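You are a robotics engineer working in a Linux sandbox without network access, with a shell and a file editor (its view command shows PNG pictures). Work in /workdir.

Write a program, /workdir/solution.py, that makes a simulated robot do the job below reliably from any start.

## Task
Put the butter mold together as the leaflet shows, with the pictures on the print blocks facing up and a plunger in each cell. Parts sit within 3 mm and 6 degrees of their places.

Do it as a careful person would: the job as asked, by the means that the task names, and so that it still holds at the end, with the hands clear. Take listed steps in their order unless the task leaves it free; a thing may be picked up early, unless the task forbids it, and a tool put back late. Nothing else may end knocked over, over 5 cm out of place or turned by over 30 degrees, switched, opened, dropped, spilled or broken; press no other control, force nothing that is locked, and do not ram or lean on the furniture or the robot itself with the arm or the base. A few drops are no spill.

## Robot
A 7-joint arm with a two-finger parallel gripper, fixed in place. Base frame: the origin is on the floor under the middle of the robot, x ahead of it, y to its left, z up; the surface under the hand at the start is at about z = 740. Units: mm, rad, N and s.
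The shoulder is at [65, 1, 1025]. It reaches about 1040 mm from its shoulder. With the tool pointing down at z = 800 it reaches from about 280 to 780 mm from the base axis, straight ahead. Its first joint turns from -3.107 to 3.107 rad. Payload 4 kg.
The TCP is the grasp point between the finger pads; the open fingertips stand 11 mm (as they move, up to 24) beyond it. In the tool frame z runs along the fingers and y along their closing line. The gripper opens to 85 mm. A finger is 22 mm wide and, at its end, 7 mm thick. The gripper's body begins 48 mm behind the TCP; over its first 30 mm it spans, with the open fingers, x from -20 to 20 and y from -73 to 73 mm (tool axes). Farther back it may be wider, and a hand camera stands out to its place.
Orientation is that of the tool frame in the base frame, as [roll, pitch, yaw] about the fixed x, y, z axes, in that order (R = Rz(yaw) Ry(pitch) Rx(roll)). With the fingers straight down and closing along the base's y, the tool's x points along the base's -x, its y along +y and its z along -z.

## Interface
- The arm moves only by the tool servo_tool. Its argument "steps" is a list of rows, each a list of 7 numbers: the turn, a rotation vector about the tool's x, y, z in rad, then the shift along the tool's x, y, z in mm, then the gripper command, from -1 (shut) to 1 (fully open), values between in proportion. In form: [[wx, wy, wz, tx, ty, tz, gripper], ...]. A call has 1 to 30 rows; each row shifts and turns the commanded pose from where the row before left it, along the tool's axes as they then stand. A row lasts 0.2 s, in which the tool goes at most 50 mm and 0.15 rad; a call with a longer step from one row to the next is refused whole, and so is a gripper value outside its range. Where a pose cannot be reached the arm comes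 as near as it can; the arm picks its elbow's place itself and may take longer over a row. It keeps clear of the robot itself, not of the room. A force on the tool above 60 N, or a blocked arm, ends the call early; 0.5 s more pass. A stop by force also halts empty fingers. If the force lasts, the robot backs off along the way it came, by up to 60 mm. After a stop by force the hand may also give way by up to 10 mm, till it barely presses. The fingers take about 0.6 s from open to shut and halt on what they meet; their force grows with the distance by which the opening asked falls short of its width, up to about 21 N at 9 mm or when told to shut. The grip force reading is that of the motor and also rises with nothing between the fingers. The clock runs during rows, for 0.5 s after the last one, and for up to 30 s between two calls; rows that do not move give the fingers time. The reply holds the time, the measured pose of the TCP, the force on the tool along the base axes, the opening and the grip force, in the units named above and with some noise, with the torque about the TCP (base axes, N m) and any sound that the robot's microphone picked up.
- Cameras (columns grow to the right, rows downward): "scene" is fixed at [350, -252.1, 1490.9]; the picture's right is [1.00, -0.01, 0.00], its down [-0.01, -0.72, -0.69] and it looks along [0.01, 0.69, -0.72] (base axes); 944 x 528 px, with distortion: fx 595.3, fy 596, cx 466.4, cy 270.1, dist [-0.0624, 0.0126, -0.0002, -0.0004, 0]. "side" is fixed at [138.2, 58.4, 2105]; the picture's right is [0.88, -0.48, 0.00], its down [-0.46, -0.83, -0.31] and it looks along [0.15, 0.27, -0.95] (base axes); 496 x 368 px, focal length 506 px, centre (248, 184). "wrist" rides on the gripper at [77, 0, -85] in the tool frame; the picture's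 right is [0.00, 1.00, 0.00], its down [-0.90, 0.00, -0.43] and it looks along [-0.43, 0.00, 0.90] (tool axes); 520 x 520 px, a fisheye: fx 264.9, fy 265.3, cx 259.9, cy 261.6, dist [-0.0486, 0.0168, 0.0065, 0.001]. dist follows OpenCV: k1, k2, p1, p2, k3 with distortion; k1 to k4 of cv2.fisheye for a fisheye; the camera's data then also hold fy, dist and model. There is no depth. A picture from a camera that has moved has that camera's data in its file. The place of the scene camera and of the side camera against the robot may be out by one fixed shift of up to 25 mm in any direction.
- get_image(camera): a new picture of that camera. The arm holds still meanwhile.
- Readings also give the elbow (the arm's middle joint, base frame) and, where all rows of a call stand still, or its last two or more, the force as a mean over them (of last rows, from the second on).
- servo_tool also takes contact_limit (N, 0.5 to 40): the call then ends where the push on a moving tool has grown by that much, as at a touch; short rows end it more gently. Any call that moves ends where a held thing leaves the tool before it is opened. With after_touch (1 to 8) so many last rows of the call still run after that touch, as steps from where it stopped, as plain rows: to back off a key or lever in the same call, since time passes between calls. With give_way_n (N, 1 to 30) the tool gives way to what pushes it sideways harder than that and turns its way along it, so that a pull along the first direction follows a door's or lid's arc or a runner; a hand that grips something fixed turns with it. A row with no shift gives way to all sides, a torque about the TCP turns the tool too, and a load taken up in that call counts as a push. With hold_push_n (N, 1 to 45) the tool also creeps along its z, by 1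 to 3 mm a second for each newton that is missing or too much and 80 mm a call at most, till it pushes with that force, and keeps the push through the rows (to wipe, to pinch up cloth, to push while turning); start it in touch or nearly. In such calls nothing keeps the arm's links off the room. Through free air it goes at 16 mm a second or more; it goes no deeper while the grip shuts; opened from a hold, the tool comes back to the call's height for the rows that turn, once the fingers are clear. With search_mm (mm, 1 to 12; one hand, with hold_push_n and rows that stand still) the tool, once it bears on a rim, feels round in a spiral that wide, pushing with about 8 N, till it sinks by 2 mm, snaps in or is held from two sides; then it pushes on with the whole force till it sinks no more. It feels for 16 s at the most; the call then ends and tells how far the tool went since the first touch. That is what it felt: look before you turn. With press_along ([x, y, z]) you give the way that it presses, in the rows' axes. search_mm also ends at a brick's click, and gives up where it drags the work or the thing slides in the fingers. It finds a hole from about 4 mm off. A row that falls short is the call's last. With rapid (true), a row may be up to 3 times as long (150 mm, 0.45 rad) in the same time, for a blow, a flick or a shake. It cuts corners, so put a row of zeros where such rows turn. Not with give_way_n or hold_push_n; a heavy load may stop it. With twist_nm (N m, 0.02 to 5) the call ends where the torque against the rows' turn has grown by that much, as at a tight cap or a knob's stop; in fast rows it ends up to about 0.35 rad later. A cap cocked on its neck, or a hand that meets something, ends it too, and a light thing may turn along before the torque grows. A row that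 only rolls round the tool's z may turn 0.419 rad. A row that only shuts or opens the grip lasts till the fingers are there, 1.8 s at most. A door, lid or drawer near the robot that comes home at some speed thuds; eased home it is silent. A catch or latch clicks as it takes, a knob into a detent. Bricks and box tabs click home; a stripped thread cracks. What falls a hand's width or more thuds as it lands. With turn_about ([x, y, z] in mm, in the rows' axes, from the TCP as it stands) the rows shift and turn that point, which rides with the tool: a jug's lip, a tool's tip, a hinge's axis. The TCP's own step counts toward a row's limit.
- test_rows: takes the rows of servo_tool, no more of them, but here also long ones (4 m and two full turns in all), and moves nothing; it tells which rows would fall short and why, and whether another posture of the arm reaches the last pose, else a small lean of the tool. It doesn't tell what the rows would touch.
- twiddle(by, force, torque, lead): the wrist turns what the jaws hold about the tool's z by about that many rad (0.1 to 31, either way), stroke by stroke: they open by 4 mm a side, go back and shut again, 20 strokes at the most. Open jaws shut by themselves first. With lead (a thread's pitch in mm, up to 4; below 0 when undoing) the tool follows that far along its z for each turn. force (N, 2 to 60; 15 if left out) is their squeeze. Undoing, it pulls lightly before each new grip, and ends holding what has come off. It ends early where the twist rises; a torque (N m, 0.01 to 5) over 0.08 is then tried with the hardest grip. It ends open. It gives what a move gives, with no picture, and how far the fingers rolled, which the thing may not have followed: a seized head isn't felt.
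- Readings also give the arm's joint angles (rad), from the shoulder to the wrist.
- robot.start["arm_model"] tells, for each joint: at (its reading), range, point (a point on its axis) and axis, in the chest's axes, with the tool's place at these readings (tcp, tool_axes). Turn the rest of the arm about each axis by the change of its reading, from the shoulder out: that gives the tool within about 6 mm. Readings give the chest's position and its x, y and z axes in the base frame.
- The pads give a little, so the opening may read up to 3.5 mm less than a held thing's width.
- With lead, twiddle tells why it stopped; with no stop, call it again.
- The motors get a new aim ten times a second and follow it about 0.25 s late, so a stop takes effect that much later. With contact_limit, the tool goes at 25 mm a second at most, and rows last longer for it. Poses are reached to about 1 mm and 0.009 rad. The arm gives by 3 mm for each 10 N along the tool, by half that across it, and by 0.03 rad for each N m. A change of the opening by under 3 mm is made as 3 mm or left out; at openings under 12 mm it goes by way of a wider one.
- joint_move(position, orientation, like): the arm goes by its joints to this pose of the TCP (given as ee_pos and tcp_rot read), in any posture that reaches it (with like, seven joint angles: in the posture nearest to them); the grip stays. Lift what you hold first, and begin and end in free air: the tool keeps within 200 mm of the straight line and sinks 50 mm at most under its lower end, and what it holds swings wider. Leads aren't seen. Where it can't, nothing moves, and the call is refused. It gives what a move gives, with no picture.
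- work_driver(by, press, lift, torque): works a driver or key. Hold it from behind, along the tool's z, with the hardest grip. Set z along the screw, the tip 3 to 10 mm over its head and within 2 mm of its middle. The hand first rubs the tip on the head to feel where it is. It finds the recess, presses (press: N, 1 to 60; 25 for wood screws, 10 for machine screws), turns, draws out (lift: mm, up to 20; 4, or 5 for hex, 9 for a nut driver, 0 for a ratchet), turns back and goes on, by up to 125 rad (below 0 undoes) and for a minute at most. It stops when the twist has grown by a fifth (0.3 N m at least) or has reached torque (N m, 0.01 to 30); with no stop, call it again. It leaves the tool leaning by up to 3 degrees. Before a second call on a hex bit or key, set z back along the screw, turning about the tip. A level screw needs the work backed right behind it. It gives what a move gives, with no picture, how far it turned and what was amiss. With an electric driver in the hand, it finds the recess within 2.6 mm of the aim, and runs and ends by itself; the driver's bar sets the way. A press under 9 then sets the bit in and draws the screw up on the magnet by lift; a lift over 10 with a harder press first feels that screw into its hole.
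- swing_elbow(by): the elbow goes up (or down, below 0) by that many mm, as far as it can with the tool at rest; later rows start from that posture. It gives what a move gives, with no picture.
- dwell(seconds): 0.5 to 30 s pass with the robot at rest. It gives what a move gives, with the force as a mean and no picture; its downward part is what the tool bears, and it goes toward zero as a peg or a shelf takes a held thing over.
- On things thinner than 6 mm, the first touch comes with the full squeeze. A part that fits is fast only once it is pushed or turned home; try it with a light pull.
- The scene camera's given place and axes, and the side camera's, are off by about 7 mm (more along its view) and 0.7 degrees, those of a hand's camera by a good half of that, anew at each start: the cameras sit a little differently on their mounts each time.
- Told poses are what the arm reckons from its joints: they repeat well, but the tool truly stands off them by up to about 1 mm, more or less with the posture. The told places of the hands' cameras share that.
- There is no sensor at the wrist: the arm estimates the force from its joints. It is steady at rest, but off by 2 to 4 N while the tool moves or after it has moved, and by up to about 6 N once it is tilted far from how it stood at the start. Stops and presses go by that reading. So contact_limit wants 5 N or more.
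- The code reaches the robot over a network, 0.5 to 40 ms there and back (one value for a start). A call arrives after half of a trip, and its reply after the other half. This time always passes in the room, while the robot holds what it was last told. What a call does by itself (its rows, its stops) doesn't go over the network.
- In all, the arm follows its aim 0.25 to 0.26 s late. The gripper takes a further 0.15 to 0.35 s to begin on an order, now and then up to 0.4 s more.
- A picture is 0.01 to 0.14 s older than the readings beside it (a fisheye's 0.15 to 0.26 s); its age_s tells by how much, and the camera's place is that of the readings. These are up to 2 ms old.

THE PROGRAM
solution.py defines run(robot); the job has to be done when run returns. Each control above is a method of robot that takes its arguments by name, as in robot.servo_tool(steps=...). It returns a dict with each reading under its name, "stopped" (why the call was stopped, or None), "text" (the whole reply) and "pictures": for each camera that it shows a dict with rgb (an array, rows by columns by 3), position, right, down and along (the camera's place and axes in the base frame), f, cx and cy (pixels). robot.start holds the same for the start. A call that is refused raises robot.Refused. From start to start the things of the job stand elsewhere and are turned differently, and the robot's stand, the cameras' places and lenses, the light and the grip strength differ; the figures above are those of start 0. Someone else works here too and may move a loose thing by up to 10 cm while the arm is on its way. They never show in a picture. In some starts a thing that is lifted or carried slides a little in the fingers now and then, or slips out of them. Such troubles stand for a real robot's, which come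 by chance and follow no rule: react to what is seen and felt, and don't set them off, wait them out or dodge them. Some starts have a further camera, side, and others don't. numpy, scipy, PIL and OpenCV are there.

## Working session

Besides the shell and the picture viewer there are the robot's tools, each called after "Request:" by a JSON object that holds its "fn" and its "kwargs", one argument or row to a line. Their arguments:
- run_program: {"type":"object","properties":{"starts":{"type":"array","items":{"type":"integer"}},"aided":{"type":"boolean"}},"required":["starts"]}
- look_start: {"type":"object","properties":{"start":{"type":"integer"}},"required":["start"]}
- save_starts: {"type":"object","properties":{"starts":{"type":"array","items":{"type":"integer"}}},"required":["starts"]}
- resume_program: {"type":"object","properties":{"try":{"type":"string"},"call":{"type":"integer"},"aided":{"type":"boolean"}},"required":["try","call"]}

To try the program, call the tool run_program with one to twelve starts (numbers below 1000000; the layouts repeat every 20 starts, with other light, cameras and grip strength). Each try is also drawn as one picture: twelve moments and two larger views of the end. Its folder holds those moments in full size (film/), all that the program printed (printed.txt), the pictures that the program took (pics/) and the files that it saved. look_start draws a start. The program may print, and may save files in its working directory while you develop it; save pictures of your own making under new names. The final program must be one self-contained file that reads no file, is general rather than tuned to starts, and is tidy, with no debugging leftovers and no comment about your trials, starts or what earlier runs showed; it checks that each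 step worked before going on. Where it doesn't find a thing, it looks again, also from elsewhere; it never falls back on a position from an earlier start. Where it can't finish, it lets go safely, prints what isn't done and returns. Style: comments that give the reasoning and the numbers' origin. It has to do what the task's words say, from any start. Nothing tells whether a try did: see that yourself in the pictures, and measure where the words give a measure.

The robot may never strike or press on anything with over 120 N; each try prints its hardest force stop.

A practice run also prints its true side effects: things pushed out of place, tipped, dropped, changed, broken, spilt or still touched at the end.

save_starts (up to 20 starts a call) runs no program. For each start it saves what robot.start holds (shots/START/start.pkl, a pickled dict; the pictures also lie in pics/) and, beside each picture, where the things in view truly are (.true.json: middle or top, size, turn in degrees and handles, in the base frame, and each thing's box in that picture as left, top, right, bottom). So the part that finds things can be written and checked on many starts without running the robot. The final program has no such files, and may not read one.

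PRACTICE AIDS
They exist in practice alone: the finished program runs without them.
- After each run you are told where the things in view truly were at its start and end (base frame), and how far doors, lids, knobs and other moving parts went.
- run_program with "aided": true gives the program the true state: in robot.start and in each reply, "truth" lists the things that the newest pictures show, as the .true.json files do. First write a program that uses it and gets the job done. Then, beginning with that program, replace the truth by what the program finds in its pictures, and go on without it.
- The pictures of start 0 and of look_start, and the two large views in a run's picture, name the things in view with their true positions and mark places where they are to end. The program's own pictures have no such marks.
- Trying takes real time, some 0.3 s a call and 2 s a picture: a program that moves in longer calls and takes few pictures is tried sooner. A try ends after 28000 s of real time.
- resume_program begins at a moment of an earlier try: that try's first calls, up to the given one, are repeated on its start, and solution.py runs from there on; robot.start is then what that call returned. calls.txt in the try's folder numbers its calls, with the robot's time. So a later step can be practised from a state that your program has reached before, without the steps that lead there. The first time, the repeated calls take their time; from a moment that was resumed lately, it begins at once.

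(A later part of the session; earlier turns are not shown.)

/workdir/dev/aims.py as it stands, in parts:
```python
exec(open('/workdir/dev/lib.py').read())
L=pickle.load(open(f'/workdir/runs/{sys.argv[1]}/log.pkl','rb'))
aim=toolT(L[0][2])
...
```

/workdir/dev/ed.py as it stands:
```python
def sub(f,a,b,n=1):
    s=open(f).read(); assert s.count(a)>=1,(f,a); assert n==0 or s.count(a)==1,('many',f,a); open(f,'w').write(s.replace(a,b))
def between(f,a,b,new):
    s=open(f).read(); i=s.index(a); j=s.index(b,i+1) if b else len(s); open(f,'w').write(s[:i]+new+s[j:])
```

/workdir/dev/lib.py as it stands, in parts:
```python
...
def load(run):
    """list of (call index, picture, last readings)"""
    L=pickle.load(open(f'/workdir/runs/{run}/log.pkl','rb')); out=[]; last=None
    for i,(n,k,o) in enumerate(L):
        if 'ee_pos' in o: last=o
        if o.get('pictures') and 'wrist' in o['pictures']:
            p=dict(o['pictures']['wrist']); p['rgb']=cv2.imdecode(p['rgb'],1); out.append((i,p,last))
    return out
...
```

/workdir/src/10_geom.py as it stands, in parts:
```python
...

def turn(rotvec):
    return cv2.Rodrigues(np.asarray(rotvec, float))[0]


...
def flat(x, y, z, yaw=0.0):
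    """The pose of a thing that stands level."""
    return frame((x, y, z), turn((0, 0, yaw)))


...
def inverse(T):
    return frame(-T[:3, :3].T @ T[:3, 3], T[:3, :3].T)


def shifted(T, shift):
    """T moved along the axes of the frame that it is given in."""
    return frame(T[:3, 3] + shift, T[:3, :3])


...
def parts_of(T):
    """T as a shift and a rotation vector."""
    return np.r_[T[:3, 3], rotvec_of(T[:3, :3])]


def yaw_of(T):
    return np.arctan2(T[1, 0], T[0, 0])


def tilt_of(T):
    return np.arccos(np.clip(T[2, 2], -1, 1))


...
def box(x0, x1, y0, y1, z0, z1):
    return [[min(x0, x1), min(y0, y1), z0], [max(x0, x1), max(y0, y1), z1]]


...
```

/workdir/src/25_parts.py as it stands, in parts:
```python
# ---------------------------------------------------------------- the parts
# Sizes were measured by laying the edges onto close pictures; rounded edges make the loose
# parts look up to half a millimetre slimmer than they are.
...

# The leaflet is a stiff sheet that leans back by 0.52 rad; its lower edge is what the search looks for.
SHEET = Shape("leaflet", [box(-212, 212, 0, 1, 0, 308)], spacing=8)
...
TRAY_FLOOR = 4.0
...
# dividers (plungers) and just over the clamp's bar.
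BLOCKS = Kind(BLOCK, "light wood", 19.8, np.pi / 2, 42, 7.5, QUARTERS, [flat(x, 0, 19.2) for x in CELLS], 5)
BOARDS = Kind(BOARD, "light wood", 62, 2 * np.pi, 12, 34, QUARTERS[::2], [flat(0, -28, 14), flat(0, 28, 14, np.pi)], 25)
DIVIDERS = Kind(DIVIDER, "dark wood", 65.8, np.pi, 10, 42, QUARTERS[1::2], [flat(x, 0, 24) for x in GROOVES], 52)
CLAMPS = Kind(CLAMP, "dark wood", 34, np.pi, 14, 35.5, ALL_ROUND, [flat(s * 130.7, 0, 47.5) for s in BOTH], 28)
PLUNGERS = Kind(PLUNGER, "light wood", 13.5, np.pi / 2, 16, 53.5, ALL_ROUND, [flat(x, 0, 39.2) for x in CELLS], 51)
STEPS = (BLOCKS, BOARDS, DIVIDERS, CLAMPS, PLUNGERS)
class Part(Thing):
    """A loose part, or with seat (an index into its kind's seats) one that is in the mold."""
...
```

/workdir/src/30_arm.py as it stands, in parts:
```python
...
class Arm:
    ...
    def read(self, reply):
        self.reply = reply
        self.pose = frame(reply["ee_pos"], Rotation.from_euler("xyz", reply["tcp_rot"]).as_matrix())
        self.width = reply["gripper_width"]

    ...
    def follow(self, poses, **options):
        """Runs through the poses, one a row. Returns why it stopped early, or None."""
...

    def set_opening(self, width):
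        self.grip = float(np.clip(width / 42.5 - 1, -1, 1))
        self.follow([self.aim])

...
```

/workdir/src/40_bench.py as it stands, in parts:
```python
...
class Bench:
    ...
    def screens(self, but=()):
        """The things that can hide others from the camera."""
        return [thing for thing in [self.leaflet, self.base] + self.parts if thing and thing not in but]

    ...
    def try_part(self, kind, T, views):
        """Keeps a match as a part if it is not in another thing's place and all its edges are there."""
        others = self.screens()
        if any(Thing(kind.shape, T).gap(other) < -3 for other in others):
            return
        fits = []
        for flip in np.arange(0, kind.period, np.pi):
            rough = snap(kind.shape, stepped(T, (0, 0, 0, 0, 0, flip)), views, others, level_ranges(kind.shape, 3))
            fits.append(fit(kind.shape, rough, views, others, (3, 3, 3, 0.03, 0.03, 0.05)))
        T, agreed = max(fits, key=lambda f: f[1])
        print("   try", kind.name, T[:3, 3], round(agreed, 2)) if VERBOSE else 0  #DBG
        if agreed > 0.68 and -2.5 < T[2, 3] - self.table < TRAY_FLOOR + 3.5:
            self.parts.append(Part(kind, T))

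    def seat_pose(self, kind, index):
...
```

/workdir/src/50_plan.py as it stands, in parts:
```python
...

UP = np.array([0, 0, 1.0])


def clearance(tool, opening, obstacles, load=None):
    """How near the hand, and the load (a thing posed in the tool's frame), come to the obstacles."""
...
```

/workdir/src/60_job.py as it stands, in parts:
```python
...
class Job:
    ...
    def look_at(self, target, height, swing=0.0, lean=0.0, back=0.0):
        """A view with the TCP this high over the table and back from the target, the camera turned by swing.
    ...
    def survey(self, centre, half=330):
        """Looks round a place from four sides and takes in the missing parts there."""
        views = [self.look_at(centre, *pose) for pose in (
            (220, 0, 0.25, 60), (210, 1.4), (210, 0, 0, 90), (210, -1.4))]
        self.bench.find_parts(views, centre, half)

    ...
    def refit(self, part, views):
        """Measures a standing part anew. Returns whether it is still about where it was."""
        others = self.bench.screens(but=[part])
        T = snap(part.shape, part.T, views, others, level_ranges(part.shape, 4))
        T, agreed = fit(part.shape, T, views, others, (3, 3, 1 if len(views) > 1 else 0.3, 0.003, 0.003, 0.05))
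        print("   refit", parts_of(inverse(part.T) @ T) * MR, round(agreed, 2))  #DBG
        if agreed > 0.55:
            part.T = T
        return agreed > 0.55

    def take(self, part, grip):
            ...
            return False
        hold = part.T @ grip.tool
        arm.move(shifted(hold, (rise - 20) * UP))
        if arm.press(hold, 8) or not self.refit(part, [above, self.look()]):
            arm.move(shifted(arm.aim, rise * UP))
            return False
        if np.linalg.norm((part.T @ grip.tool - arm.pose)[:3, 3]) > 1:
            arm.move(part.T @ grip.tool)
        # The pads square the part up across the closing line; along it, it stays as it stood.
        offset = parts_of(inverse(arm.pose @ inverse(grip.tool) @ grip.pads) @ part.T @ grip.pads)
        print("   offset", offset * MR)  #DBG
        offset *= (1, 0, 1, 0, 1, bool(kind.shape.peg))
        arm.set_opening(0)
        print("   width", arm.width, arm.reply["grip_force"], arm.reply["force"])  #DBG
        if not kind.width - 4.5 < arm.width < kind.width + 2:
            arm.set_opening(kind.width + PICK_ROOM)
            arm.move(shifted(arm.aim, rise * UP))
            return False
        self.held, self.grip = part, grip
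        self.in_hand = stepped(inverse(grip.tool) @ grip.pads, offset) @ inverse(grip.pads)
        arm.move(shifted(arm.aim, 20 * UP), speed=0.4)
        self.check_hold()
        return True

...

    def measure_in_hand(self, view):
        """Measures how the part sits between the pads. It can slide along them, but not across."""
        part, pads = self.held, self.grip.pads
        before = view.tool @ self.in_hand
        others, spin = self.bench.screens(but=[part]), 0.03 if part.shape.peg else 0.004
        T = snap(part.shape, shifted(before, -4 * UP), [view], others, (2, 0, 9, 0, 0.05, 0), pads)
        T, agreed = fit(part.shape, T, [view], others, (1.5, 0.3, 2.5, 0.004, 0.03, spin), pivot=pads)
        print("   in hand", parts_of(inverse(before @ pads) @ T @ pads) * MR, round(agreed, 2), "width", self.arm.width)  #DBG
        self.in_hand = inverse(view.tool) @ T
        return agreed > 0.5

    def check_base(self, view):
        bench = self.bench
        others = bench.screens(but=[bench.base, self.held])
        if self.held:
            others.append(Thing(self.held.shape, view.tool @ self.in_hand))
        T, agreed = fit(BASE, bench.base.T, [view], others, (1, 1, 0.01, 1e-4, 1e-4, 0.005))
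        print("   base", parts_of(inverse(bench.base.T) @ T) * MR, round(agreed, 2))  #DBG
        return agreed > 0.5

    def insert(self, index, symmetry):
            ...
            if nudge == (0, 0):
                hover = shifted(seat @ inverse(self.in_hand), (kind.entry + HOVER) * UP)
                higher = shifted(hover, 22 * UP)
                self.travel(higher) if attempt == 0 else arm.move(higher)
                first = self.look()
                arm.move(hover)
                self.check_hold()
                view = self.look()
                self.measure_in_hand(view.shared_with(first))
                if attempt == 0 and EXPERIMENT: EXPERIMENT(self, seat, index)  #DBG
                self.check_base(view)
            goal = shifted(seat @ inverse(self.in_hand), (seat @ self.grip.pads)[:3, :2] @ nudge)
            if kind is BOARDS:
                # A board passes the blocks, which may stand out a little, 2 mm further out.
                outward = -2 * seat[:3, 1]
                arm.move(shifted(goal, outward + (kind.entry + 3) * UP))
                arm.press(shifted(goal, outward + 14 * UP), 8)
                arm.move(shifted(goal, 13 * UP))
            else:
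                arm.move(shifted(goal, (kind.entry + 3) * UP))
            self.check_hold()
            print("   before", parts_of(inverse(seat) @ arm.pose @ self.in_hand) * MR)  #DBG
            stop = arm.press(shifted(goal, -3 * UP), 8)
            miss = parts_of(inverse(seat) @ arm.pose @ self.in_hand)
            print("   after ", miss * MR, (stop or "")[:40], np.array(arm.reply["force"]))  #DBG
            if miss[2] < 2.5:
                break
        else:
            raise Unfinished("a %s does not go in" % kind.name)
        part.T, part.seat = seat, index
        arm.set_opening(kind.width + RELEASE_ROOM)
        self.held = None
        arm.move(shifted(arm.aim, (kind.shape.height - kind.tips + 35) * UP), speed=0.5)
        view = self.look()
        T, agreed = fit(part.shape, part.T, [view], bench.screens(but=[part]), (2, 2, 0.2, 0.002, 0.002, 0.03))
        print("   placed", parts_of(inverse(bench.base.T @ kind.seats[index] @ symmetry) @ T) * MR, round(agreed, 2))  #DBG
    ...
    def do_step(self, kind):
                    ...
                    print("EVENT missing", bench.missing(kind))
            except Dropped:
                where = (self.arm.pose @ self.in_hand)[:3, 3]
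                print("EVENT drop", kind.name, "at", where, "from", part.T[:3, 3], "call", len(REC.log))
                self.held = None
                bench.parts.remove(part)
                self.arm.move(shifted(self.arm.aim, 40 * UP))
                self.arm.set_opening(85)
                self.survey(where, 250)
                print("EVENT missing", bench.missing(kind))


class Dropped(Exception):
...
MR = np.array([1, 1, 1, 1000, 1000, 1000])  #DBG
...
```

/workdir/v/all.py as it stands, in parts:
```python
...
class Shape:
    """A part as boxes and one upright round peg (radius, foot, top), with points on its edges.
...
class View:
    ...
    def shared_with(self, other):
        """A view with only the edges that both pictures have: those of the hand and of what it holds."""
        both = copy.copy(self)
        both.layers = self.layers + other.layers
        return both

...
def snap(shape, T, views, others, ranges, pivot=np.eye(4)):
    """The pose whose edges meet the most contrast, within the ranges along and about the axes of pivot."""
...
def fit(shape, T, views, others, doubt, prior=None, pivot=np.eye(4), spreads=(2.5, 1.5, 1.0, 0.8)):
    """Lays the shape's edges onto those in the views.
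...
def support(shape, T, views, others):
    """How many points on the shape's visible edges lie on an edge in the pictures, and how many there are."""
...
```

```bash
cd /workdir && export OMP_NUM_THREADS=1 OPENBLAS_NUM_THREADS=1 && python3 - <<'E'
exec(open('dev/ed.py').read())
f='src/25_parts.py'
between(f,'# Sizes were measured','# The leaflet is a stiff','''# Sizes were measured by laying the edges onto close pictures from several sides.

BOTH = (-1, 1)
PITCH = 54.0
GROOVES = PITCH * np.arange(-2, 3)
CELLS = PITCH * (np.arange(4) - 1.5)

BASE = Shape("base", [box(-158, 158, -58, 58, 0, 14), box(-146.6, 146.6, -21.4, 21.4, 14, 19.1)]
             + [box(-158, 158, s * 34.6, s * 58, 14, 24) for s in BOTH]
             + [box(s * 146.6, s * 158, -34.6, 34.6, 14, 24) for s in BOTH]
             + [box(s * 103.1, s * 146.6, -21.4, 21.4, 19.1, 24) for s in BOTH]
             + [box(x - 4.8, x + 4.8, -21.4, 21.4, 19.1, 24) for x in GROOVES[1:-1]], spacing=4)
BOARD = Shape("board", [box(-123.3, 123.3, -6.05, 1.1, 0, 62.2)]
              + [box(x - 21.7, x + 21.7, 1.1, 6.05, 0, 62.2) for x in CELLS]
              + [box(s * 113.2, s * 123.3, 1.1, 6.05, 0, 62.2) for s in BOTH]
              + [box(s * 123.3, s * 138.2, -6.05, 6.05, 0, 56.1) for s in BOTH]
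              + [box(s * 138.2, s * 145.9, -6.05, 6.05, 0, 62.2) for s in BOTH], spacing=3, rounding=0.85)
DIVIDER = Shape("divider", [box(-5.05, 5.05, -26.4, 26.4, 0, 66.3)], spacing=2, rounding=2.3)
BLOCK = Shape("block", [box(-21.1, 21.1, -21.1, 21.1, 0, 20)], rounding=1.0, border=18.35)
CLAMP = Shape("clamp", [box(-7, 7, -43.5, 43.5, 22.5, 34.2)] + [box(-7, 7, s * 34.5, s * 43.5, 0, 22.5) for s in BOTH],
              peg=(6.85, 34.2, 53.3), spacing=2, rounding=1.0)
PLUNGER = Shape("plunger", [box(-20.8, 20.8, -20.8, 20.8, 0, 13.7)], peg=(7.93, 13.7, 71), rounding=0.6)

''')
sub(f,'"light wood", 19.8,','"light wood", 20,'); sub(f,'flat(x, 0, 19.2)','flat(x, 0, 19.1)'); sub(f,'"dark wood", 65.8,','"dark wood", 66,'); sub(f,'flat(x, 0, 39.2)','flat(x, 0, 39.1)')
sub(f,'flat(s * 130.7, 0, 47.5)','flat(s * 130.75, 0, 47.6)')
f='src/40_bench.py'
sub(f,'''            self.parts.append(Part(kind, T))
''','''            self.parts.append(Part(kind, self.settled(T)))

    def settled(self, T):
        """T, put exactly on the table or a tray's floor if it stands about level there."""
        for floor in (self.table, self.table + TRAY_FLOOR):
            if abs(T[2, 3] - floor) < 1.7 and tilt_of(T) < 0.025:
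                return flat(T[0, 3], T[1, 3], floor, yaw_of(T))
        return T
''')
f='src/30_arm.py'
sub(f,'''    def set_opening(''','''    def rub_in(self, ways, push):
        """Pushes down with a steady force while going through these small sideways offsets."""
        start = self.aim
        down = [float(v) for v in -start[2, :3]]
        self.follow([shifted(start, way) for way in ways] + [start] * 4, hold_push_n=push, press_along=down)
        # The aim has crept along, and lies 0.3 mm deeper than the tool for each newton.
        self.aim = shifted(start, (self.pose[2, 3] - 0.3 * push - start[2, 3]) * UP)

    def set_opening(''')
sub('src/50_plan.py','''UP = np.array([0, 0, 1.0])


''','')
sub('src/10_geom.py','''def turn(rotvec):''','''UP = np.array([0, 0, 1.0])


def turn(rotvec):''')
f='src/60_job.py'
sub(f,'(3, 3, 1 if len(views) > 1 else 0.3, 0.003, 0.003, 0.05))','(3, 3, 0.15, 0.002, 0.002, 0.05))')
between(f,'        # The pads square the part up','        print("   width"','''        arm.set_opening(0)
        # The pads square the part up across the closing line; along it, it stays as it stood.
        offset = parts_of(inverse(arm.pose @ inverse(grip.tool) @ grip.pads) @ part.T @ grip.pads)
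        print("   offset", offset * MR)  #DBG
        offset *= (1, 0, 1, 0, 1, bool(kind.shape.peg))
''')
between(f,'    def measure_in_hand(','    def check_base(','''    def measure_in_hand(self, view, knocked):
        """Measures how the part sits between the pads. It can slide along them, but not across.

        One picture tells a slide along the sight line poorly, so the part is taken to sit as
        before unless a slide, or a slide and a swivel, explains clearly more of its edges.
        """
        part, pads = self.held, self.grip.pads
        before = view.tool @ self.in_hand
        others, spin = self.bench.screens(but=[part]), 0.02 if part.shape.peg else 0.004
        lower = shifted(before, -4 * UP)
        guesses = [(0, before, (0.3, 0.3, 0.1, 0.004, 0.002, spin)),
                   (3, snap(part.shape, lower, [view], others, (0, 0, 9, 0, 0, 0), pads), (0.3, 0.3, 2, 0.004, 0.002, spin)),
                   (3 if knocked else 7, snap(part.shape, lower, [view], others, (3, 0, 9, 0, 0.08, 0), pads),
                    (1.5, 0.3, 2.5, 0.004, 0.03, spin))]
        fits = []
        for penalty, T, doubt in guesses:
            T, agreed = fit(part.shape, T, [view], others, doubt, pivot=pads)
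            hits, total = support(part.shape, T, [view], others)
            fits.append((2 * hits - total - 2 * penalty, T, agreed))
            print("      guess", parts_of(inverse(before @ pads) @ T @ pads) * MR, hits, total)  #DBG
        _, T, agreed = max(fits, key=lambda f: f[0])
        print("   in hand", parts_of(inverse(before @ pads) @ T @ pads) * MR, round(agreed, 2), "width", self.arm.width)  #DBG
        self.in_hand = inverse(view.tool) @ T
        return agreed > 0.5

''')
sub(f,'self.measure_in_hand(view.shared_with(first))','self.measure_in_hand(view.shared_with(first), attempt > 0)')
sub(f,'''            if miss[2] < 2.5:
                break
''','''            if miss[2] > 2:
                along, across = seat[:3, :3].T[:2] if kind is BOARDS else bench.base.T[:3, :3].T[:2]
                arm.rub_in([size * (np.cos(a) * along + np.sin(a) * across)
                            for size in (0.8, 1.4) for a in np.arange(0, 6.28, np.pi / 4)], 8)
                miss = parts_of(inverse(seat) @ arm.pose @ self.in_hand)
                print("   rubbed", miss * MR, (arm.reply["stopped"] or "")[:60], np.array(arm.reply["force"]))  #DBG
            if miss[2] < 2:
                break
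''')
sub(f,'''                self.survey(where, 250)
''','''                self.survey(where, 250)
                for pose in ((150, 2.6, 0, 60), (150, -2.6, 0, 60)):
                    self.look_at(where, *pose)
''')
E
sh dev/build.sh
```

```text
(no output)
```

Request:
{"fn": "run_program", "kwargs": {
  "starts": [0,1,3,4,6,8,9,10],
  "aided": true
}}

```text
start 0: the program ran to its end; ended at 388 s after 213 calls; force stops 0; side effects: mold divider2 is still touched; picture: runs/011_start0/film.png
truly, at the start (base frame, mm): marble mold base middle [281.0, 454.0, 752.0], turned 1.0 degrees; print block middle [360.0, 209.0, 754.0], turned -42.0 degrees; print block middle [408.0, 261.0, 754.0], turned -42.0 degrees; print block middle [455.0, 312.0, 754.0], turned -42.0 degrees; print block middle [674.0, 396.0, 750.0], turned 118.0 degrees; grooved side board middle [-9.0, 739.0, 775.0], turned 45.0 degrees; grooved side board middle [33.0, 697.0, 775.0], turned 45.0 degrees; mold divider middle [13.0, 562.0, 777.0], turned 45.0 degrees; mold divider middle [52.0, 601.0, 777.0], turned 45.0 degrees; mold divider middle [90.0, 640.0, 777.0], turned 45.0 degrees; mold divider middle [129.0, 680.0, 777.0], turned 45.0 degrees; mold divider middle [168.0, 719.0, 777.0], turned 45.0 degrees; mold clamp middle [655.0, 303.0, 767.0], turned -134.0 degrees; mold clamp middle [568.0, 228.0, 771.0], turned 164.0 degrees; butter plunger middle [418.0, 156.0, 780.0], turned -42.0 degrees; butter plunger middle [471.0, 235.0, 780.0], turned -155.0 degrees
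truly, at the end (base frame, mm): marble mold base middle [281.0, 454.0, 752.0], turned 1.0 degrees; print block middle [363.0, 456.0, 769.0], turned 1.0 degrees; print block middle [201.0, 452.0, 769.0], turned 1.0 degrees; print block middle [255.0, 453.0, 769.0], turned 1.0 degrees; print block middle [309.0, 455.0, 769.0], turned 91.0 degrees; grooved side board middle [281.0, 482.0, 785.0], turned -179.0 degrees; grooved side board middle [283.0, 423.0, 785.0], turned 1.0 degrees; mold divider middle [390.0, 457.0, 797.0], turned 1.0 degrees; mold divider middle [336.0, 447.0, 836.0], turned 2.0 degrees; mold divider middle [90.0, 640.0, 777.0], turned 45.0 degrees; mold divider middle [129.0, 679.0, 777.0], turned 45.0 degrees; mold divider middle [168.0, 719.0, 777.0], turned 45.0 degrees; mold clamp middle [655.0, 303.0, 767.0], turned -134.0 degrees; mold clamp middle [568.0, 228.0, 771.0], turned 164.0 degrees; butter plunger middle [418.0, 156.0, 780.0], turned -42.0 degrees; butter plunger middle [471.0, 235.0, 780.0], turned -155.0 degrees
   rubbed [ 0.5  3.7 31.8 10.1 -3.3  4.8]  [1.3 8.3 7.9]
Not done: a divider does not go in

start 1: the program ran to its end; ended at 604 s after 347 calls; force stops 0; side effects: none; picture: runs/011_start1/film.png
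truly, at the start (base frame, mm): marble mold base middle [437.0, 477.0, 752.0], turned -51.0 degrees; print block middle [479.0, 175.0, 754.0], turned -45.0 degrees; print block middle [529.0, 225.0, 754.0], turned -45.0 degrees; print block middle [578.0, 274.0, 754.0], turned -45.0 degrees; print block middle [710.0, 370.0, 750.0], turned 68.0 degrees; grooved side board middle [99.0, 715.0, 775.0], turned 41.0 degrees; grooved side board middle [138.0, 670.0, 775.0], turned 41.0 degrees; mold divider middle [107.0, 537.0, 777.0], turned 41.0 degrees; mold divider middle [149.0, 573.0, 777.0], turned 41.0 degrees; mold divider middle [191.0, 609.0, 777.0], turned 41.0 degrees; mold divider middle [232.0, 645.0, 777.0], turned 41.0 degrees; mold divider middle [274.0, 681.0, 777.0], turned 41.0 degrees; mold clamp middle [585.0, 103.0, 771.0], turned 132.0 degrees; mold clamp middle [706.0, 189.0, 771.0], turned -45.0 degrees; butter plunger middle [535.0, 120.0, 780.0], turned -45.0 degrees; butter plunger middle [584.0, 170.0, 780.0], turned -45.0 degrees
truly, at the end (base frame, mm): marble mold base middle [437.0, 477.0, 752.0], turned -51.0 degrees; print block middle [387.0, 540.0, 769.0], turned -51.0 degrees; print block middle [455.0, 455.0, 769.0], turned -51.0 degrees; print block middle [489.0, 415.0, 769.0], turned -51.0 degrees; print block middle [421.0, 498.0, 769.0], turned 129.0 degrees; grooved side board middle [459.0, 495.0, 785.0], turned 129.0 degrees; grooved side board middle [416.0, 459.0, 785.0], turned -51.0 degrees; mold divider middle [506.0, 393.0, 797.0], turned -50.0 degrees; mold divider middle [472.0, 435.0, 797.0], turned -51.0 degrees; mold divider middle [438.0, 477.0, 797.0], turned -51.0 degrees; mold divider middle [404.0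, 519.0, 797.0], turned -51.0 degrees; mold divider middle [370.0, 561.0, 797.0], turned -50.0 degrees; mold clamp middle [355.0, 579.0, 815.0], turned 129.0 degrees; mold clamp middle [520.0, 375.0, 815.0], turned -51.0 degrees; butter plunger middle [387.0, 540.0, 815.0], turned 39.0 degrees; butter plunger middle [455.0, 456.0, 815.0], turned -51.0 degrees
   after  [-0.5  0.1 -0.1  1.5  6.1 -3.5]  [-1.8 -0.1  3.7]
   placed [ 0.1  0.3 -0.   0.   0.2  1.8] 0.95

start 3: the program ran to its end; ended at 575 s after 340 calls; force stops 0; side effects: none; picture: runs/011_start3/film.png
truly, at the start (base frame, mm): marble mold base middle [490.0, 313.0, 752.0], turned 23.0 degrees; print block middle [550.0, 105.0, 754.0], turned -45.0 degrees; print block middle [600.0, 154.0, 754.0], turned -45.0 degrees; print block middle [649.0, 204.0, 754.0], turned -45.0 degrees; print block middle [699.0, 253.0, 754.0], turned -45.0 degrees; grooved side board middle [180.0, 584.0, 775.0], turned 51.0 degrees; grooved side board middle [226.0, 546.0, 775.0], turned 51.0 degrees; mold divider middle [219.0, 410.0, 777.0], turned 51.0 degrees; mold divider middle [253.0, 453.0, 777.0], turned 51.0 degrees; mold divider middle [288.0, 496.0, 777.0], turned 51.0 degrees; mold divider middle [323.0, 538.0, 777.0], turned 51.0 degrees; mold divider middle [358.0, 581.0, 777.0], turned 51.0 degrees; mold clamp middle [684.0, 27.0, 771.0], turned -45.0 degrees; mold clamp middle [807.0, 150.0, 771.0], turned 175.0 degrees; butter plunger middle [601.0, 37.0, 780.0], turned -77.0 degrees; butter plunger middle [655.0, 99.0, 780.0], turned -45.0 degrees
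truly, at the end (base frame, mm): marble mold base middle [490.0, 313.0, 752.0], turned 23.0 degrees; print block middle [415.0, 282.0, 769.0], turned 23.0 degrees; print block middle [515.0, 324.0, 769.0], turned -67.0 degrees; print block middle [565.0, 345.0, 769.0], turned -68.0 degrees; print block middle [465.0, 304.0, 769.0], turned -67.0 degrees; grooved side board middle [479.0, 339.0, 785.0], turned -158.0 degrees; grooved side board middle [501.0, 287.0, 785.0], turned 22.0 degrees; mold divider middle [590.0, 355.0, 797.0], turned 23.0 degrees; mold divider middle [391.0, 273.0, 797.0], turned 23.0 degrees; mold divider middle [441.0, 293.0, 797.0], turned 23.0 degrees; mold divider middle [490.0, 314.0, 797.0], turned 23.0 degrees; mold divider middle [540.0, 335.0, 797.0], turned 23.0 degrees; mold clamp middle [370.0, 264.0, 815.0], turned 23.0 degrees; mold clamp middle [612.0, 364.0, 815.0], turned -157.0 degrees; butter plunger middle [565.0, 344.0, 815.0], turned -67.0 degrees; butter plunger middle [416.0, 282.0, 815.0], turned 23.0 degrees
   after  [ 0.7 -0.2 -0.4 -1.8 -0.7 -0.1]  [-0.8 -0.6  5.5]
   placed [ 1.3 -0.4  0.  -0.   0.   4.6] 0.94

start 4: the program ran to its end; ended at 564 s after 306 calls; force stops 0; side effects: mold clamp2 is still touched; picture: runs/011_start4/film.png
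truly, at the start (base frame, mm): marble mold base middle [561.0, -32.0, 752.0], turned -90.0 degrees; print block middle [363.0, -265.0, 754.0], turned -90.0 degrees; print block middle [433.0, -265.0, 754.0], turned -90.0 degrees; print block middle [503.0, -265.0, 754.0], turned -90.0 degrees; print block middle [651.0, -264.0, 750.0], turned -154.0 degrees; grooved side board middle [466.0, 376.0, 775.0], turned 4.0 degrees; grooved side board middle [470.0, 316.0, 775.0], turned 4.0 degrees; mold divider middle [366.0, 229.0, 777.0], turned 4.0 degrees; mold divider middle [421.0, 233.0, 777.0], turned 4.0 degrees; mold divider middle [475.0, 236.0, 777.0], turned 4.0 degrees; mold divider middle [530.0, 240.0, 777.0], turned 4.0 degrees; mold divider middle [585.0, 243.0, 777.0], turned 4.0 degrees; mold clamp middle [369.0, -401.0, 771.0], turned 71.0 degrees; mold clamp middle [588.0, -449.0, 769.0], turned 82.0 degrees; butter plunger middle [363.0, -343.0, 780.0], turned -90.0 degrees; butter plunger middle [467.0, -430.0, 780.0], turned -27.0 degrees
truly, at the end (base frame, mm): marble mold base middle [561.0, -32.0, 752.0], turned -90.0 degrees; print block middle [561.0, -5.0, 769.0], turned 0.0 degrees; print block middle [561.0, -60.0, 769.0], turned -90.0 degrees; print block middle [561.0, -113.0, 769.0], turned -90.0 degrees; print block middle [561.0, 49.0, 769.0], turned -90.0 degrees; grooved side board middle [533.0, -32.0, 785.0], turned -90.0 degrees; grooved side board middle [589.0, -33.0, 785.0], turned 90.0 degrees; mold divider middle [562.0, -141.0, 797.0], turned -90.0 degrees; mold divider middle [562.0, -87.0, 797.0], turned -90.0 degrees; mold divider middle [562.0, -33.0, 797.0], turned -90.0 degrees; mold divider middle [562.0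, 21.0, 797.0], turned -90.0 degrees; mold divider middle [561.0, 75.0, 797.0], turned -90.0 degrees; mold clamp middle [562.0, -164.0, 815.0], turned 90.0 degrees; mold clamp middle [562.0, 98.0, 819.0], turned 93.0 degrees; butter plunger middle [363.0, -343.0, 780.0], turned -90.0 degrees; butter plunger middle [467.0, -430.0, 780.0], turned -27.0 degrees
   rubbed [ 2.  -1.6  3.3  3.6  3.4  2.8]  [-2.1  1.8  8.1]
Not done: a clamp does not go in

start 6: the program ran to its end; ended at 510 s after 287 calls; force stops 0; side effects: mold clamp1 is still touched; picture: runs/011_start6/film.png
truly, at the start (base frame, mm): marble mold base middle [471.0, 332.0, 752.0], turned 63.0 degrees; print block middle [582.0, 65.0, 754.0], turned -48.0 degrees; print block middle [633.0, 112.0, 754.0], turned -48.0 degrees; print block middle [685.0, 159.0, 754.0], turned -48.0 degrees; print block middle [748.0, 202.0, 754.0], turned 67.0 degrees; grooved side board middle [200.0, 564.0, 775.0], turned 58.0 degrees; grooved side board middle [251.0, 531.0, 775.0], turned 58.0 degrees; mold divider middle [259.0, 396.0, 777.0], turned 58.0 degrees; mold divider middle [289.0, 442.0, 777.0], turned 58.0 degrees; mold divider middle [318.0, 488.0, 777.0], turned 58.0 degrees; mold divider middle [348.0, 535.0, 777.0], turned 58.0 degrees; mold divider middle [377.0, 581.0, 777.0], turned 58.0 degrees; mold clamp middle [885.0, 114.0, 767.0], turned 31.0 degrees; mold clamp middle [833.0, 82.0, 771.0], turned 79.0 degrees; butter plunger middle [634.0, 7.0, 780.0], turned -48.0 degrees; butter plunger middle [712.0, 20.0, 780.0], turned 140.0 degrees
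truly, at the end (base frame, mm): marble mold base middle [471.0, 332.0, 752.0], turned 63.0 degrees; print block middle [483.0, 357.0, 769.0], turned -27.0 degrees; print block middle [459.0, 308.0, 769.0], turned -26.0 degrees; print block middle [435.0, 260.0, 769.0], turned -27.0 degrees; print block middle [508.0, 405.0, 769.0], turned 153.0 degrees; grooved side board middle [447.0, 345.0, 785.0], turned -117.0 degrees; grooved side board middle [497.0, 320.0, 785.0], turned 63.0 degrees; mold divider middle [423.0, 236.0, 797.0], turned 63.0 degrees; mold divider middle [448.0, 284.0, 797.0], turned 63.0 degrees; mold divider middle [472.0, 332.0, 797.0], turned 63.0 degrees; mold divider middle [496.0, 381.0, 797.0], turned 63.0 degrees; mold divider middle [520.0, 429.0, 797.0], turned 63.0 degrees; mold clamp middle [532.0, 452.0, 821.0], turned 59.0 degrees; mold clamp middle [833.0, 82.0, 771.0], turned 79.0 degrees; butter plunger middle [634.0, 7.0, 780.0], turned -48.0 degrees; butter plunger middle [712.0, 20.0, 780.0], turned 140.0 degrees
   rubbed [  1.1  -0.8   6.3  -3.4 -13.4   0.1]  [-1.  -1.4  7.5]
Not done: a clamp does not go in

start 8: the program ran to its end; ended at 563 s after 340 calls; force stops 0; side effects: none; picture: runs/011_start8/film.png
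truly, at the start (base frame, mm): marble mold base middle [272.0, 481.0, 752.0], turned 45.0 degrees; print block middle [412.0, 175.0, 754.0], turned -46.0 degrees; print block middle [462.0, 224.0, 754.0], turned -46.0 degrees; print block middle [512.0, 273.0, 754.0], turned -46.0 degrees; print block middle [668.0, 399.0, 750.0], turned -135.0 degrees; grooved side board middle [30.0, 715.0, 775.0], turned 41.0 degrees; grooved side board middle [70.0, 670.0, 775.0], turned 41.0 degrees; mold divider middle [40.0, 537.0, 777.0], turned 41.0 degrees; mold divider middle [81.0, 573.0, 777.0], turned 41.0 degrees; mold divider middle [123.0, 609.0, 777.0], turned 41.0 degrees; mold divider middle [164.0, 646.0, 777.0], turned 41.0 degrees; mold divider middle [205.0, 682.0, 777.0], turned 41.0 degrees; mold clamp middle [542.0, 79.0, 771.0], turned 89.0 degrees; mold clamp middle [643.0, 150.0, 771.0], turned 132.0 degrees; butter plunger middle [466.0, 119.0, 780.0], turned -46.0 degrees; butter plunger middle [516.0, 168.0, 780.0], turned -46.0 degrees
truly, at the end (base frame, mm): marble mold base middle [272.0, 481.0, 752.0], turned 45.0 degrees; print block middle [253.0, 462.0, 769.0], turned -45.0 degrees; print block middle [291.0, 500.0, 769.0], turned -45.0 degrees; print block middle [330.0, 538.0, 769.0], turned -45.0 degrees; print block middle [215.0, 423.0, 769.0], turned -135.0 degrees; grooved side board middle [253.0, 501.0, 785.0], turned -135.0 degrees; grooved side board middle [292.0, 461.0, 785.0], turned 45.0 degrees; mold divider middle [311.0, 519.0, 797.0], turned 45.0 degrees; mold divider middle [272.0, 481.0, 797.0], turned 45.0 degrees; mold divider middle [234.0, 442.0, 797.0], turned 45.0 degrees; mold divider middle [196.0, 404.0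, 797.0], turned 45.0 degrees; mold divider middle [348.0, 558.0, 797.0], turned 45.0 degrees; mold clamp middle [364.0, 574.0, 815.0], turned -135.0 degrees; mold clamp middle [180.0, 388.0, 815.0], turned -135.0 degrees; butter plunger middle [215.0, 422.0, 815.0], turned 45.0 degrees; butter plunger middle [254.0, 461.0, 815.0], turned 45.0 degrees
   after  [-0.1 -1.1 -0.1 -2.  -3.9  5.1]  [0.5 0.1 2.2]
   placed [ 0.  -0.1 -0.  -0.  -0.  -1.3] 0.97

start 9: the program ran to its end; ended at 689 s after 385 calls; force stops 0; side effects: none; picture: runs/011_start9/film.png
truly, at the start (base frame, mm): marble mold base middle [348.0, 454.0, 752.0], turned 133.0 degrees; print block middle [408.0, 170.0, 754.0], turned -46.0 degrees; print block middle [458.0, 219.0, 754.0], turned -46.0 degrees; print block middle [508.0, 268.0, 754.0], turned -46.0 degrees; print block middle [645.0, 420.0, 750.0], turned 15.0 degrees; grooved side board middle [39.0, 694.0, 775.0], turned 48.0 degrees; grooved side board middle [83.0, 654.0, 775.0], turned 48.0 degrees; mold divider middle [68.0, 519.0, 777.0], turned 48.0 degrees; mold divider middle [105.0, 559.0, 777.0], turned 48.0 degrees; mold divider middle [142.0, 600.0, 777.0], turned 48.0 degrees; mold divider middle [180.0, 641.0, 777.0], turned 48.0 degrees; mold divider middle [217.0, 681.0, 777.0], turned 48.0 degrees; mold clamp middle [575.0, 91.0, 769.0], turned -111.0 degrees; mold clamp middle [620.0, 178.0, 771.0], turned 146.0 degrees; butter plunger middle [508.0, 57.0, 780.0], turned 79.0 degrees; butter plunger middle [512.0, 163.0, 780.0], turned -46.0 degrees
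truly, at the end (base frame, mm): marble mold base middle [348.0, 454.0, 752.0], turned 133.0 degrees; print block middle [329.0, 474.0, 769.0], turned -47.0 degrees; print block middle [366.0, 435.0, 769.0], turned -47.0 degrees; print block middle [403.0, 395.0, 769.0], turned -47.0 degrees; print block middle [292.0, 514.0, 769.0], turned 43.0 degrees; grooved side board middle [368.0, 473.0, 785.0], turned 133.0 degrees; grooved side board middle [327.0, 435.0, 785.0], turned -47.0 degrees; mold divider middle [422.0, 375.0, 797.0], turned -47.0 degrees; mold divider middle [385.0, 415.0, 797.0], turned -47.0 degrees; mold divider middle [348.0, 454.0, 797.0], turned -47.0 degrees; mold divider middle [311.0, 494.0, 797.0], turned -47.0 degrees; mold divider middle [274.0, 533.0, 797.0], turned -47.0 degrees; mold clamp middle [258.0, 550.0, 815.0], turned -47.0 degrees; mold clamp middle [438.0, 359.0, 815.0], turned 133.0 degrees; butter plunger middle [329.0, 474.0, 815.0], turned 133.0 degrees; butter plunger middle [292.0, 514.0, 815.0], turned 43.0 degrees
   after  [ 0.3 -0.6 -0.1 -1.4  0.2 -3.7]  [-1.2 -1.2  3.4]
   placed [ 0.2 -0.7  0.   0.   0.1  0.2] 0.86

start 10: the program ran to its end; ended at 680 s after 374 calls; force stops 0; side effects: none; picture: runs/011_start10/film.png
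truly, at the start (base frame, mm): marble mold base middle [475.0, 68.0, 752.0], turned -92.0 degrees; print block middle [363.0, -165.0, 754.0], turned -90.0 degrees; print block middle [433.0, -165.0, 754.0], turned -90.0 degrees; print block middle [503.0, -165.0, 754.0], turned -90.0 degrees; print block middle [756.0, -257.0, 750.0], turned 52.0 degrees; grooved side board middle [466.0, 488.0, 775.0], turned 4.0 degrees; grooved side board middle [471.0, 428.0, 775.0], turned 4.0 degrees; mold divider middle [367.0, 340.0, 777.0], turned 4.0 degrees; mold divider middle [422.0, 344.0, 777.0], turned 4.0 degrees; mold divider middle [477.0, 348.0, 777.0], turned 4.0 degrees; mold divider middle [532.0, 353.0, 777.0], turned 4.0 degrees; mold divider middle [586.0, 357.0, 777.0], turned 4.0 degrees; mold clamp middle [346.0, -330.0, 769.0], turned -74.0 degrees; mold clamp middle [537.0, -332.0, 771.0], turned -109.0 degrees; butter plunger middle [363.0, -243.0, 780.0], turned -90.0 degrees; butter plunger middle [438.0, -269.0, 780.0], turned -102.0 degrees
truly, at the end (base frame, mm): marble mold base middle [475.0, 68.0, 752.0], turned -92.0 degrees; print block middle [478.0, 149.0, 769.0], turned -2.0 degrees; print block middle [474.0, 40.0, 769.0], turned -92.0 degrees; print block middle [473.0, -13.0, 769.0], turned -92.0 degrees; print block middle [476.0, 94.0, 769.0], turned 89.0 degrees; grooved side board middle [447.0, 68.0, 785.0], turned -92.0 degrees; grooved side board middle [503.0, 66.0, 785.0], turned 88.0 degrees; mold divider middle [472.0, -40.0, 797.0], turned -92.0 degrees; mold divider middle [474.0, 14.0, 797.0], turned -92.0 degrees; mold divider middle [476.0, 68.0, 797.0], turned -92.0 degrees; mold divider middle [477.0, 122.0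, 797.0], turned -92.0 degrees; mold divider middle [479.0, 175.0, 797.0], turned -92.0 degrees; mold clamp middle [480.0, 198.0, 815.0], turned 88.0 degrees; mold clamp middle [471.0, -64.0, 815.0], turned -92.0 degrees; butter plunger middle [478.0, 149.0, 815.0], turned -1.0 degrees; butter plunger middle [472.0, -14.0, 815.0], turned -92.0 degrees
   after  [-0.1 -0.2 -0.4  0.2  0.5  4.1]  [-0.2 -0.6  8.3]
   placed [ 0.2  0.5 -0.   0.1  0.1  8.1] 0.98
```

```bash
cd /workdir; cat > dev/brief.py <<'E'
import sys,glob,re
# one line per part: slides, attempts, events
for d in sorted(glob.glob(f'/workdir/runs/{sys.argv[1]}*')):
    print('==',d.split('/')[-1],open(d+'/time.txt').read().strip()); cur=None; out=[]
    for l in open(d+'/dbg.txt'):
        m=re.match(r'(\w+) to (\d).*lean (\S+).*call (\d+)',l)
        if m: out.append(f'{m[1][:3]}{m[2]}@{m[4]}'+(f'L{m[3]}' if m[3]!='0' else '')); continue
        v=[float(x) for x in re.findall(r'-?\d+\.\d*',l)]
        if not out: continue
        if 'in hand' in l and (abs(v[2])>1.5 or abs(v[4])>15 or abs(v[0])>1): out[-1]+=f' slid({v[0]},{v[2]},{v[4]:.0f})'
        if l.startswith('   after') and v[2]>2: out[-1]+=f' stop{v[2]:.0f}'
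        if 'rubbed' in l: out[-1]+=f'>{v[2]:.0f}'
        if 'placed' in l and (v[-1]<0.6 or max(abs(v[0]),abs(v[1]))>1.6): out[-1]+=f' placed({v[0]},{v[1]},{v[-1]})'
        if l.startswith(('EVENT','Not')) or 'travel stop' in l: out[-1]+=' ['+re.sub(' +',' ',l.strip())[:90]+']'
    print(' | '.join(out))
E
python3 dev/brief.py 011
```

```text
== 011_start0 308 s real, 43 s cpu
blo0@40 | blo1@57 | blo3@74 | blo2@91L0.15 | boa0@108L0.15 | boa1@128L0.3 slid(0.0,-3.5,-0) | div4@149 | div3@166 slid(3.4,3.7,-37) stop54>51 slid(-0.8,-1.0,86) stop47>40 stop41>38 stop42>40 slid(0.2,-1.8,-46) stop39>37 stop37>33 stop37>34 stop35>29 stop36>32 [Not done: a divider does not go in]
== 011_start1 436 s real, 55 s cpu
blo0@40 | blo1@59 | blo3@77 | blo2@94L0.3 | boa1@111 | boa0@130L0.15 slid(-0.1,-5.2,-0) stop2>2 slid(-0.4,-1.9,-6) | div0@159 placed(0.1,0.1,0.57) | div1@176 | div2@193 slid(0.0,-6.0,-0) | div3@211 | div4@228L0.15 slid(-0.0,-3.9,-0) | cla0@245 | cla1@262 slid(0.8,2.1,-10) | plu0@279>2 | plu1@297 | plu3@314 | plu2@331
== 011_start10 488 s real, 61 s cpu
blo0@40 | blo1@59 | blo3@77 | blo2@94L0.45 | boa1@111 | boa0@130 stop5>0 | div0@150 | div1@168 slid(1.2,1.1,1) | div2@185 slid(2.3,2.5,20) stop3>3 stop2>2 stop2>2 | div3@213 | div4@230 | cla0@248 | cla1@266 stop6>6 slid(0.6,0.5,41) stop7>7 stop6>6 stop6>6 slid(0.3,0.3,97) | plu0@306 | plu3@323 | plu1@340 | plu2@358
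== 011_start3 412 s real, 52 s cpu
blo3@40 | blo0@58 | blo2@75 | blo1@92 | boa0@109 | boa1@128 stop4>-0 | div3@150 | div2@167 | div1@184 | div0@202 | div4@220 | cla0@238 | cla1@256L0.3 | plu3@273 | plu0@290 | plu1@307 | plu2@324L0.15
== 011_start4 415 s real, 50 s cpu
blo0@40 slid(-0.3,-0.3,24) | blo1@58 slid(0.2,0.2,28) | blo3@75 | blo2@93 | boa1@110 | boa0@130 | div0@149 | div1@167 | div2@184 slid(1.1,0.9,5) | div3@201 | div4@218 slid(1.5,0.7,-2) | cla0@235 stop6>6 slid(-0.1,0.9,-77) | cla1@259L0.15 stop6>4 slid(2.4,4.1,-88) stop4>4 stop4>4 stop10>9 slid(-3.1,-1.9,-30) stop6>4 stop5>4 stop4>4 stop5>5 stop4>3 [Not done: a clamp does not go in]
== 011_start6 385 s real, 48 s cpu
blo0@40 | blo1@57 slid(0.2,-4.5,-0) | blo2@74 stop4>0 | blo3@92L0.15 stop4>-0 | boa0@111 slid(-0.0,-2.7,-0) | boa1@131 | div4@152 | div3@169 | div2@188 | div1@205 | div0@223 | cla1@241L0.45 slid(-2.0,0.1,28) stop6>6 slid(-1.3,0.3,-20) stop7>7 stop7>6 stop6>6 stop6>6 stop6>6 stop6>6 stop6>6 stop7>6 [Not done: a clamp does not go in]
== 011_start8 407 s real, 53 s cpu
blo3@40 | blo2@57 | blo1@74 | blo0@91L0.15 | boa0@108 | boa1@127L-0.15 | div0@149 | div1@166 placed(0.2,0.1,0.52) | div2@183 | div3@201 placed(0.1,0.0,0.51) | div4@219L0.15 slid(1.1,0.7,-25) | cla0@236 | cla1@255 | plu3@273 | plu2@290 | plu0@307 | plu1@324
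== 011_start9 458 s real, 57 s cpu
blo0@40 | blo1@58 [travel stop: stopped in row 4: the held thing left the tool; the commanded pose is now the] [EVENT drop block at [433.1 276.9 796.5] from [457.6 218.2 745.4] call 69] [EVENT missing 0] | blo1@85 [EVENT not taken block [458. 236.9 745.8] call 93] [EVENT missing 0] | blo1@102 slid(-1.2,-2.1,1) | blo2@120 slid(-1.4,-1.3,20) | blo3@138L0.45 slid(0.1,-2.1,-0) | boa1@156 | boa0@175L0.15 stop4>-0 | div0@196 | div1@213 | div2@230 | div3@247 | div4@264L0.15 | cla1@281 slid(-1.1,-0.7,-13) | cla0@298 | plu2@317 | plu0@334 | plu1@351 | plu3@368
```

```bash
cd /workdir && export OMP_NUM_THREADS=1 OPENBLAS_NUM_THREADS=1 && cat > dev/replay.py <<'E'
"""Replays a run's log through the run's own solution.py and keeps the inputs of chosen Job methods."""
import sys,pickle,copy,io,contextlib,cv2,numpy as np
run=sys.argv[1]; d=f'/workdir/runs/{run}'
L=pickle.load(open(d+'/log.pkl','rb'))
def unpack(o):
    o=dict(o)
    if o.get('pictures'): o['pictures']={c:{**p,'rgb':cv2.imdecode(p['rgb'],1)} for c,p in o['pictures'].items()}
    return o
class End(Exception): pass
class R:
    Refused=type('Refused',(Exception,),{})
    def __init__(s): s.start=unpack(L[0][2]); s.log=[0]
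    def __getattr__(s,n):
        def f(**k):
            i=len(s.log)
            if i>=len(L) or L[i][0]!=n: raise End(i)
            s.log.append(0); return unpack(L[i][2])
        return f
G={}; exec(open(d+'/solution.py').read(),G); r=R(); G['REC']=r; cases=[]
def state(job):
    b=job.bench
    return dict(call=len(r.log)-1,mount=job.mount,table=b.table,colour=b.colour,base=b.base.T.copy(),leaflet=b.leaflet.T,trays=[(t.T,2*t.shape.half-2) for t in b.trays],
      parts=[(p.kind.name,p.T.copy(),p.seat) for p in b.parts],held=b.parts.index(job.held) if job.held else None,
      grip=job.grip and (job.grip.tool,job.grip.pads),in_hand=job.in_hand)
def hook(name):
    f=getattr(G['Job'],name)
    def g(job,*a,**k):
        c=state(job); c['name']=name; c['part']=job.bench.parts.index(a[0]) if a and isinstance(a[0],G['Part']) else None
        c['where']=a[0] if a and isinstance(a[0],np.ndarray) else None
        cases.append(c); o=f(job,*a,**k); c['after']=state(job); return o
    setattr(G['Job'],name,g)
for n in ('measure_in_hand','refit','survey','insert'): hook(n)
try:
    with contextlib.redirect_stdout(io.StringIO()): G['_run'](r)
except End as e: print('diverged',e,len(L))
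pickle.dump(cases,open(f'/workdir/v/cases_{run}.pkl','wb'))
E
(for s in 0 4 6 10; do python3 dev/replay.py 011_start$s; done) & (for s in 1 3 8 9; do python3 dev/replay.py 011_start$s; done); wait; ls v
```

```text
a.py
all.py
bench0.pkl
bench1.pkl
cal.pkl
cal0.pkl
cal1.pkl
cases_011_start0.pkl
cases_011_start1.pkl
cases_011_start10.pkl
cases_011_start3.pkl
cases_011_start4.pkl
cases_011_start6.pkl
cases_011_start8.pkl
cases_011_start9.pkl
e0.png
e1.png
e2.png
e3.png
l0.png
l10.png
l15.png
l5.png
leaf0.png
m008.pkl
o0
o1
sc0.png
sc1.png
sc2.png
sc3.png
sc4.png
t.png
t2.png
```

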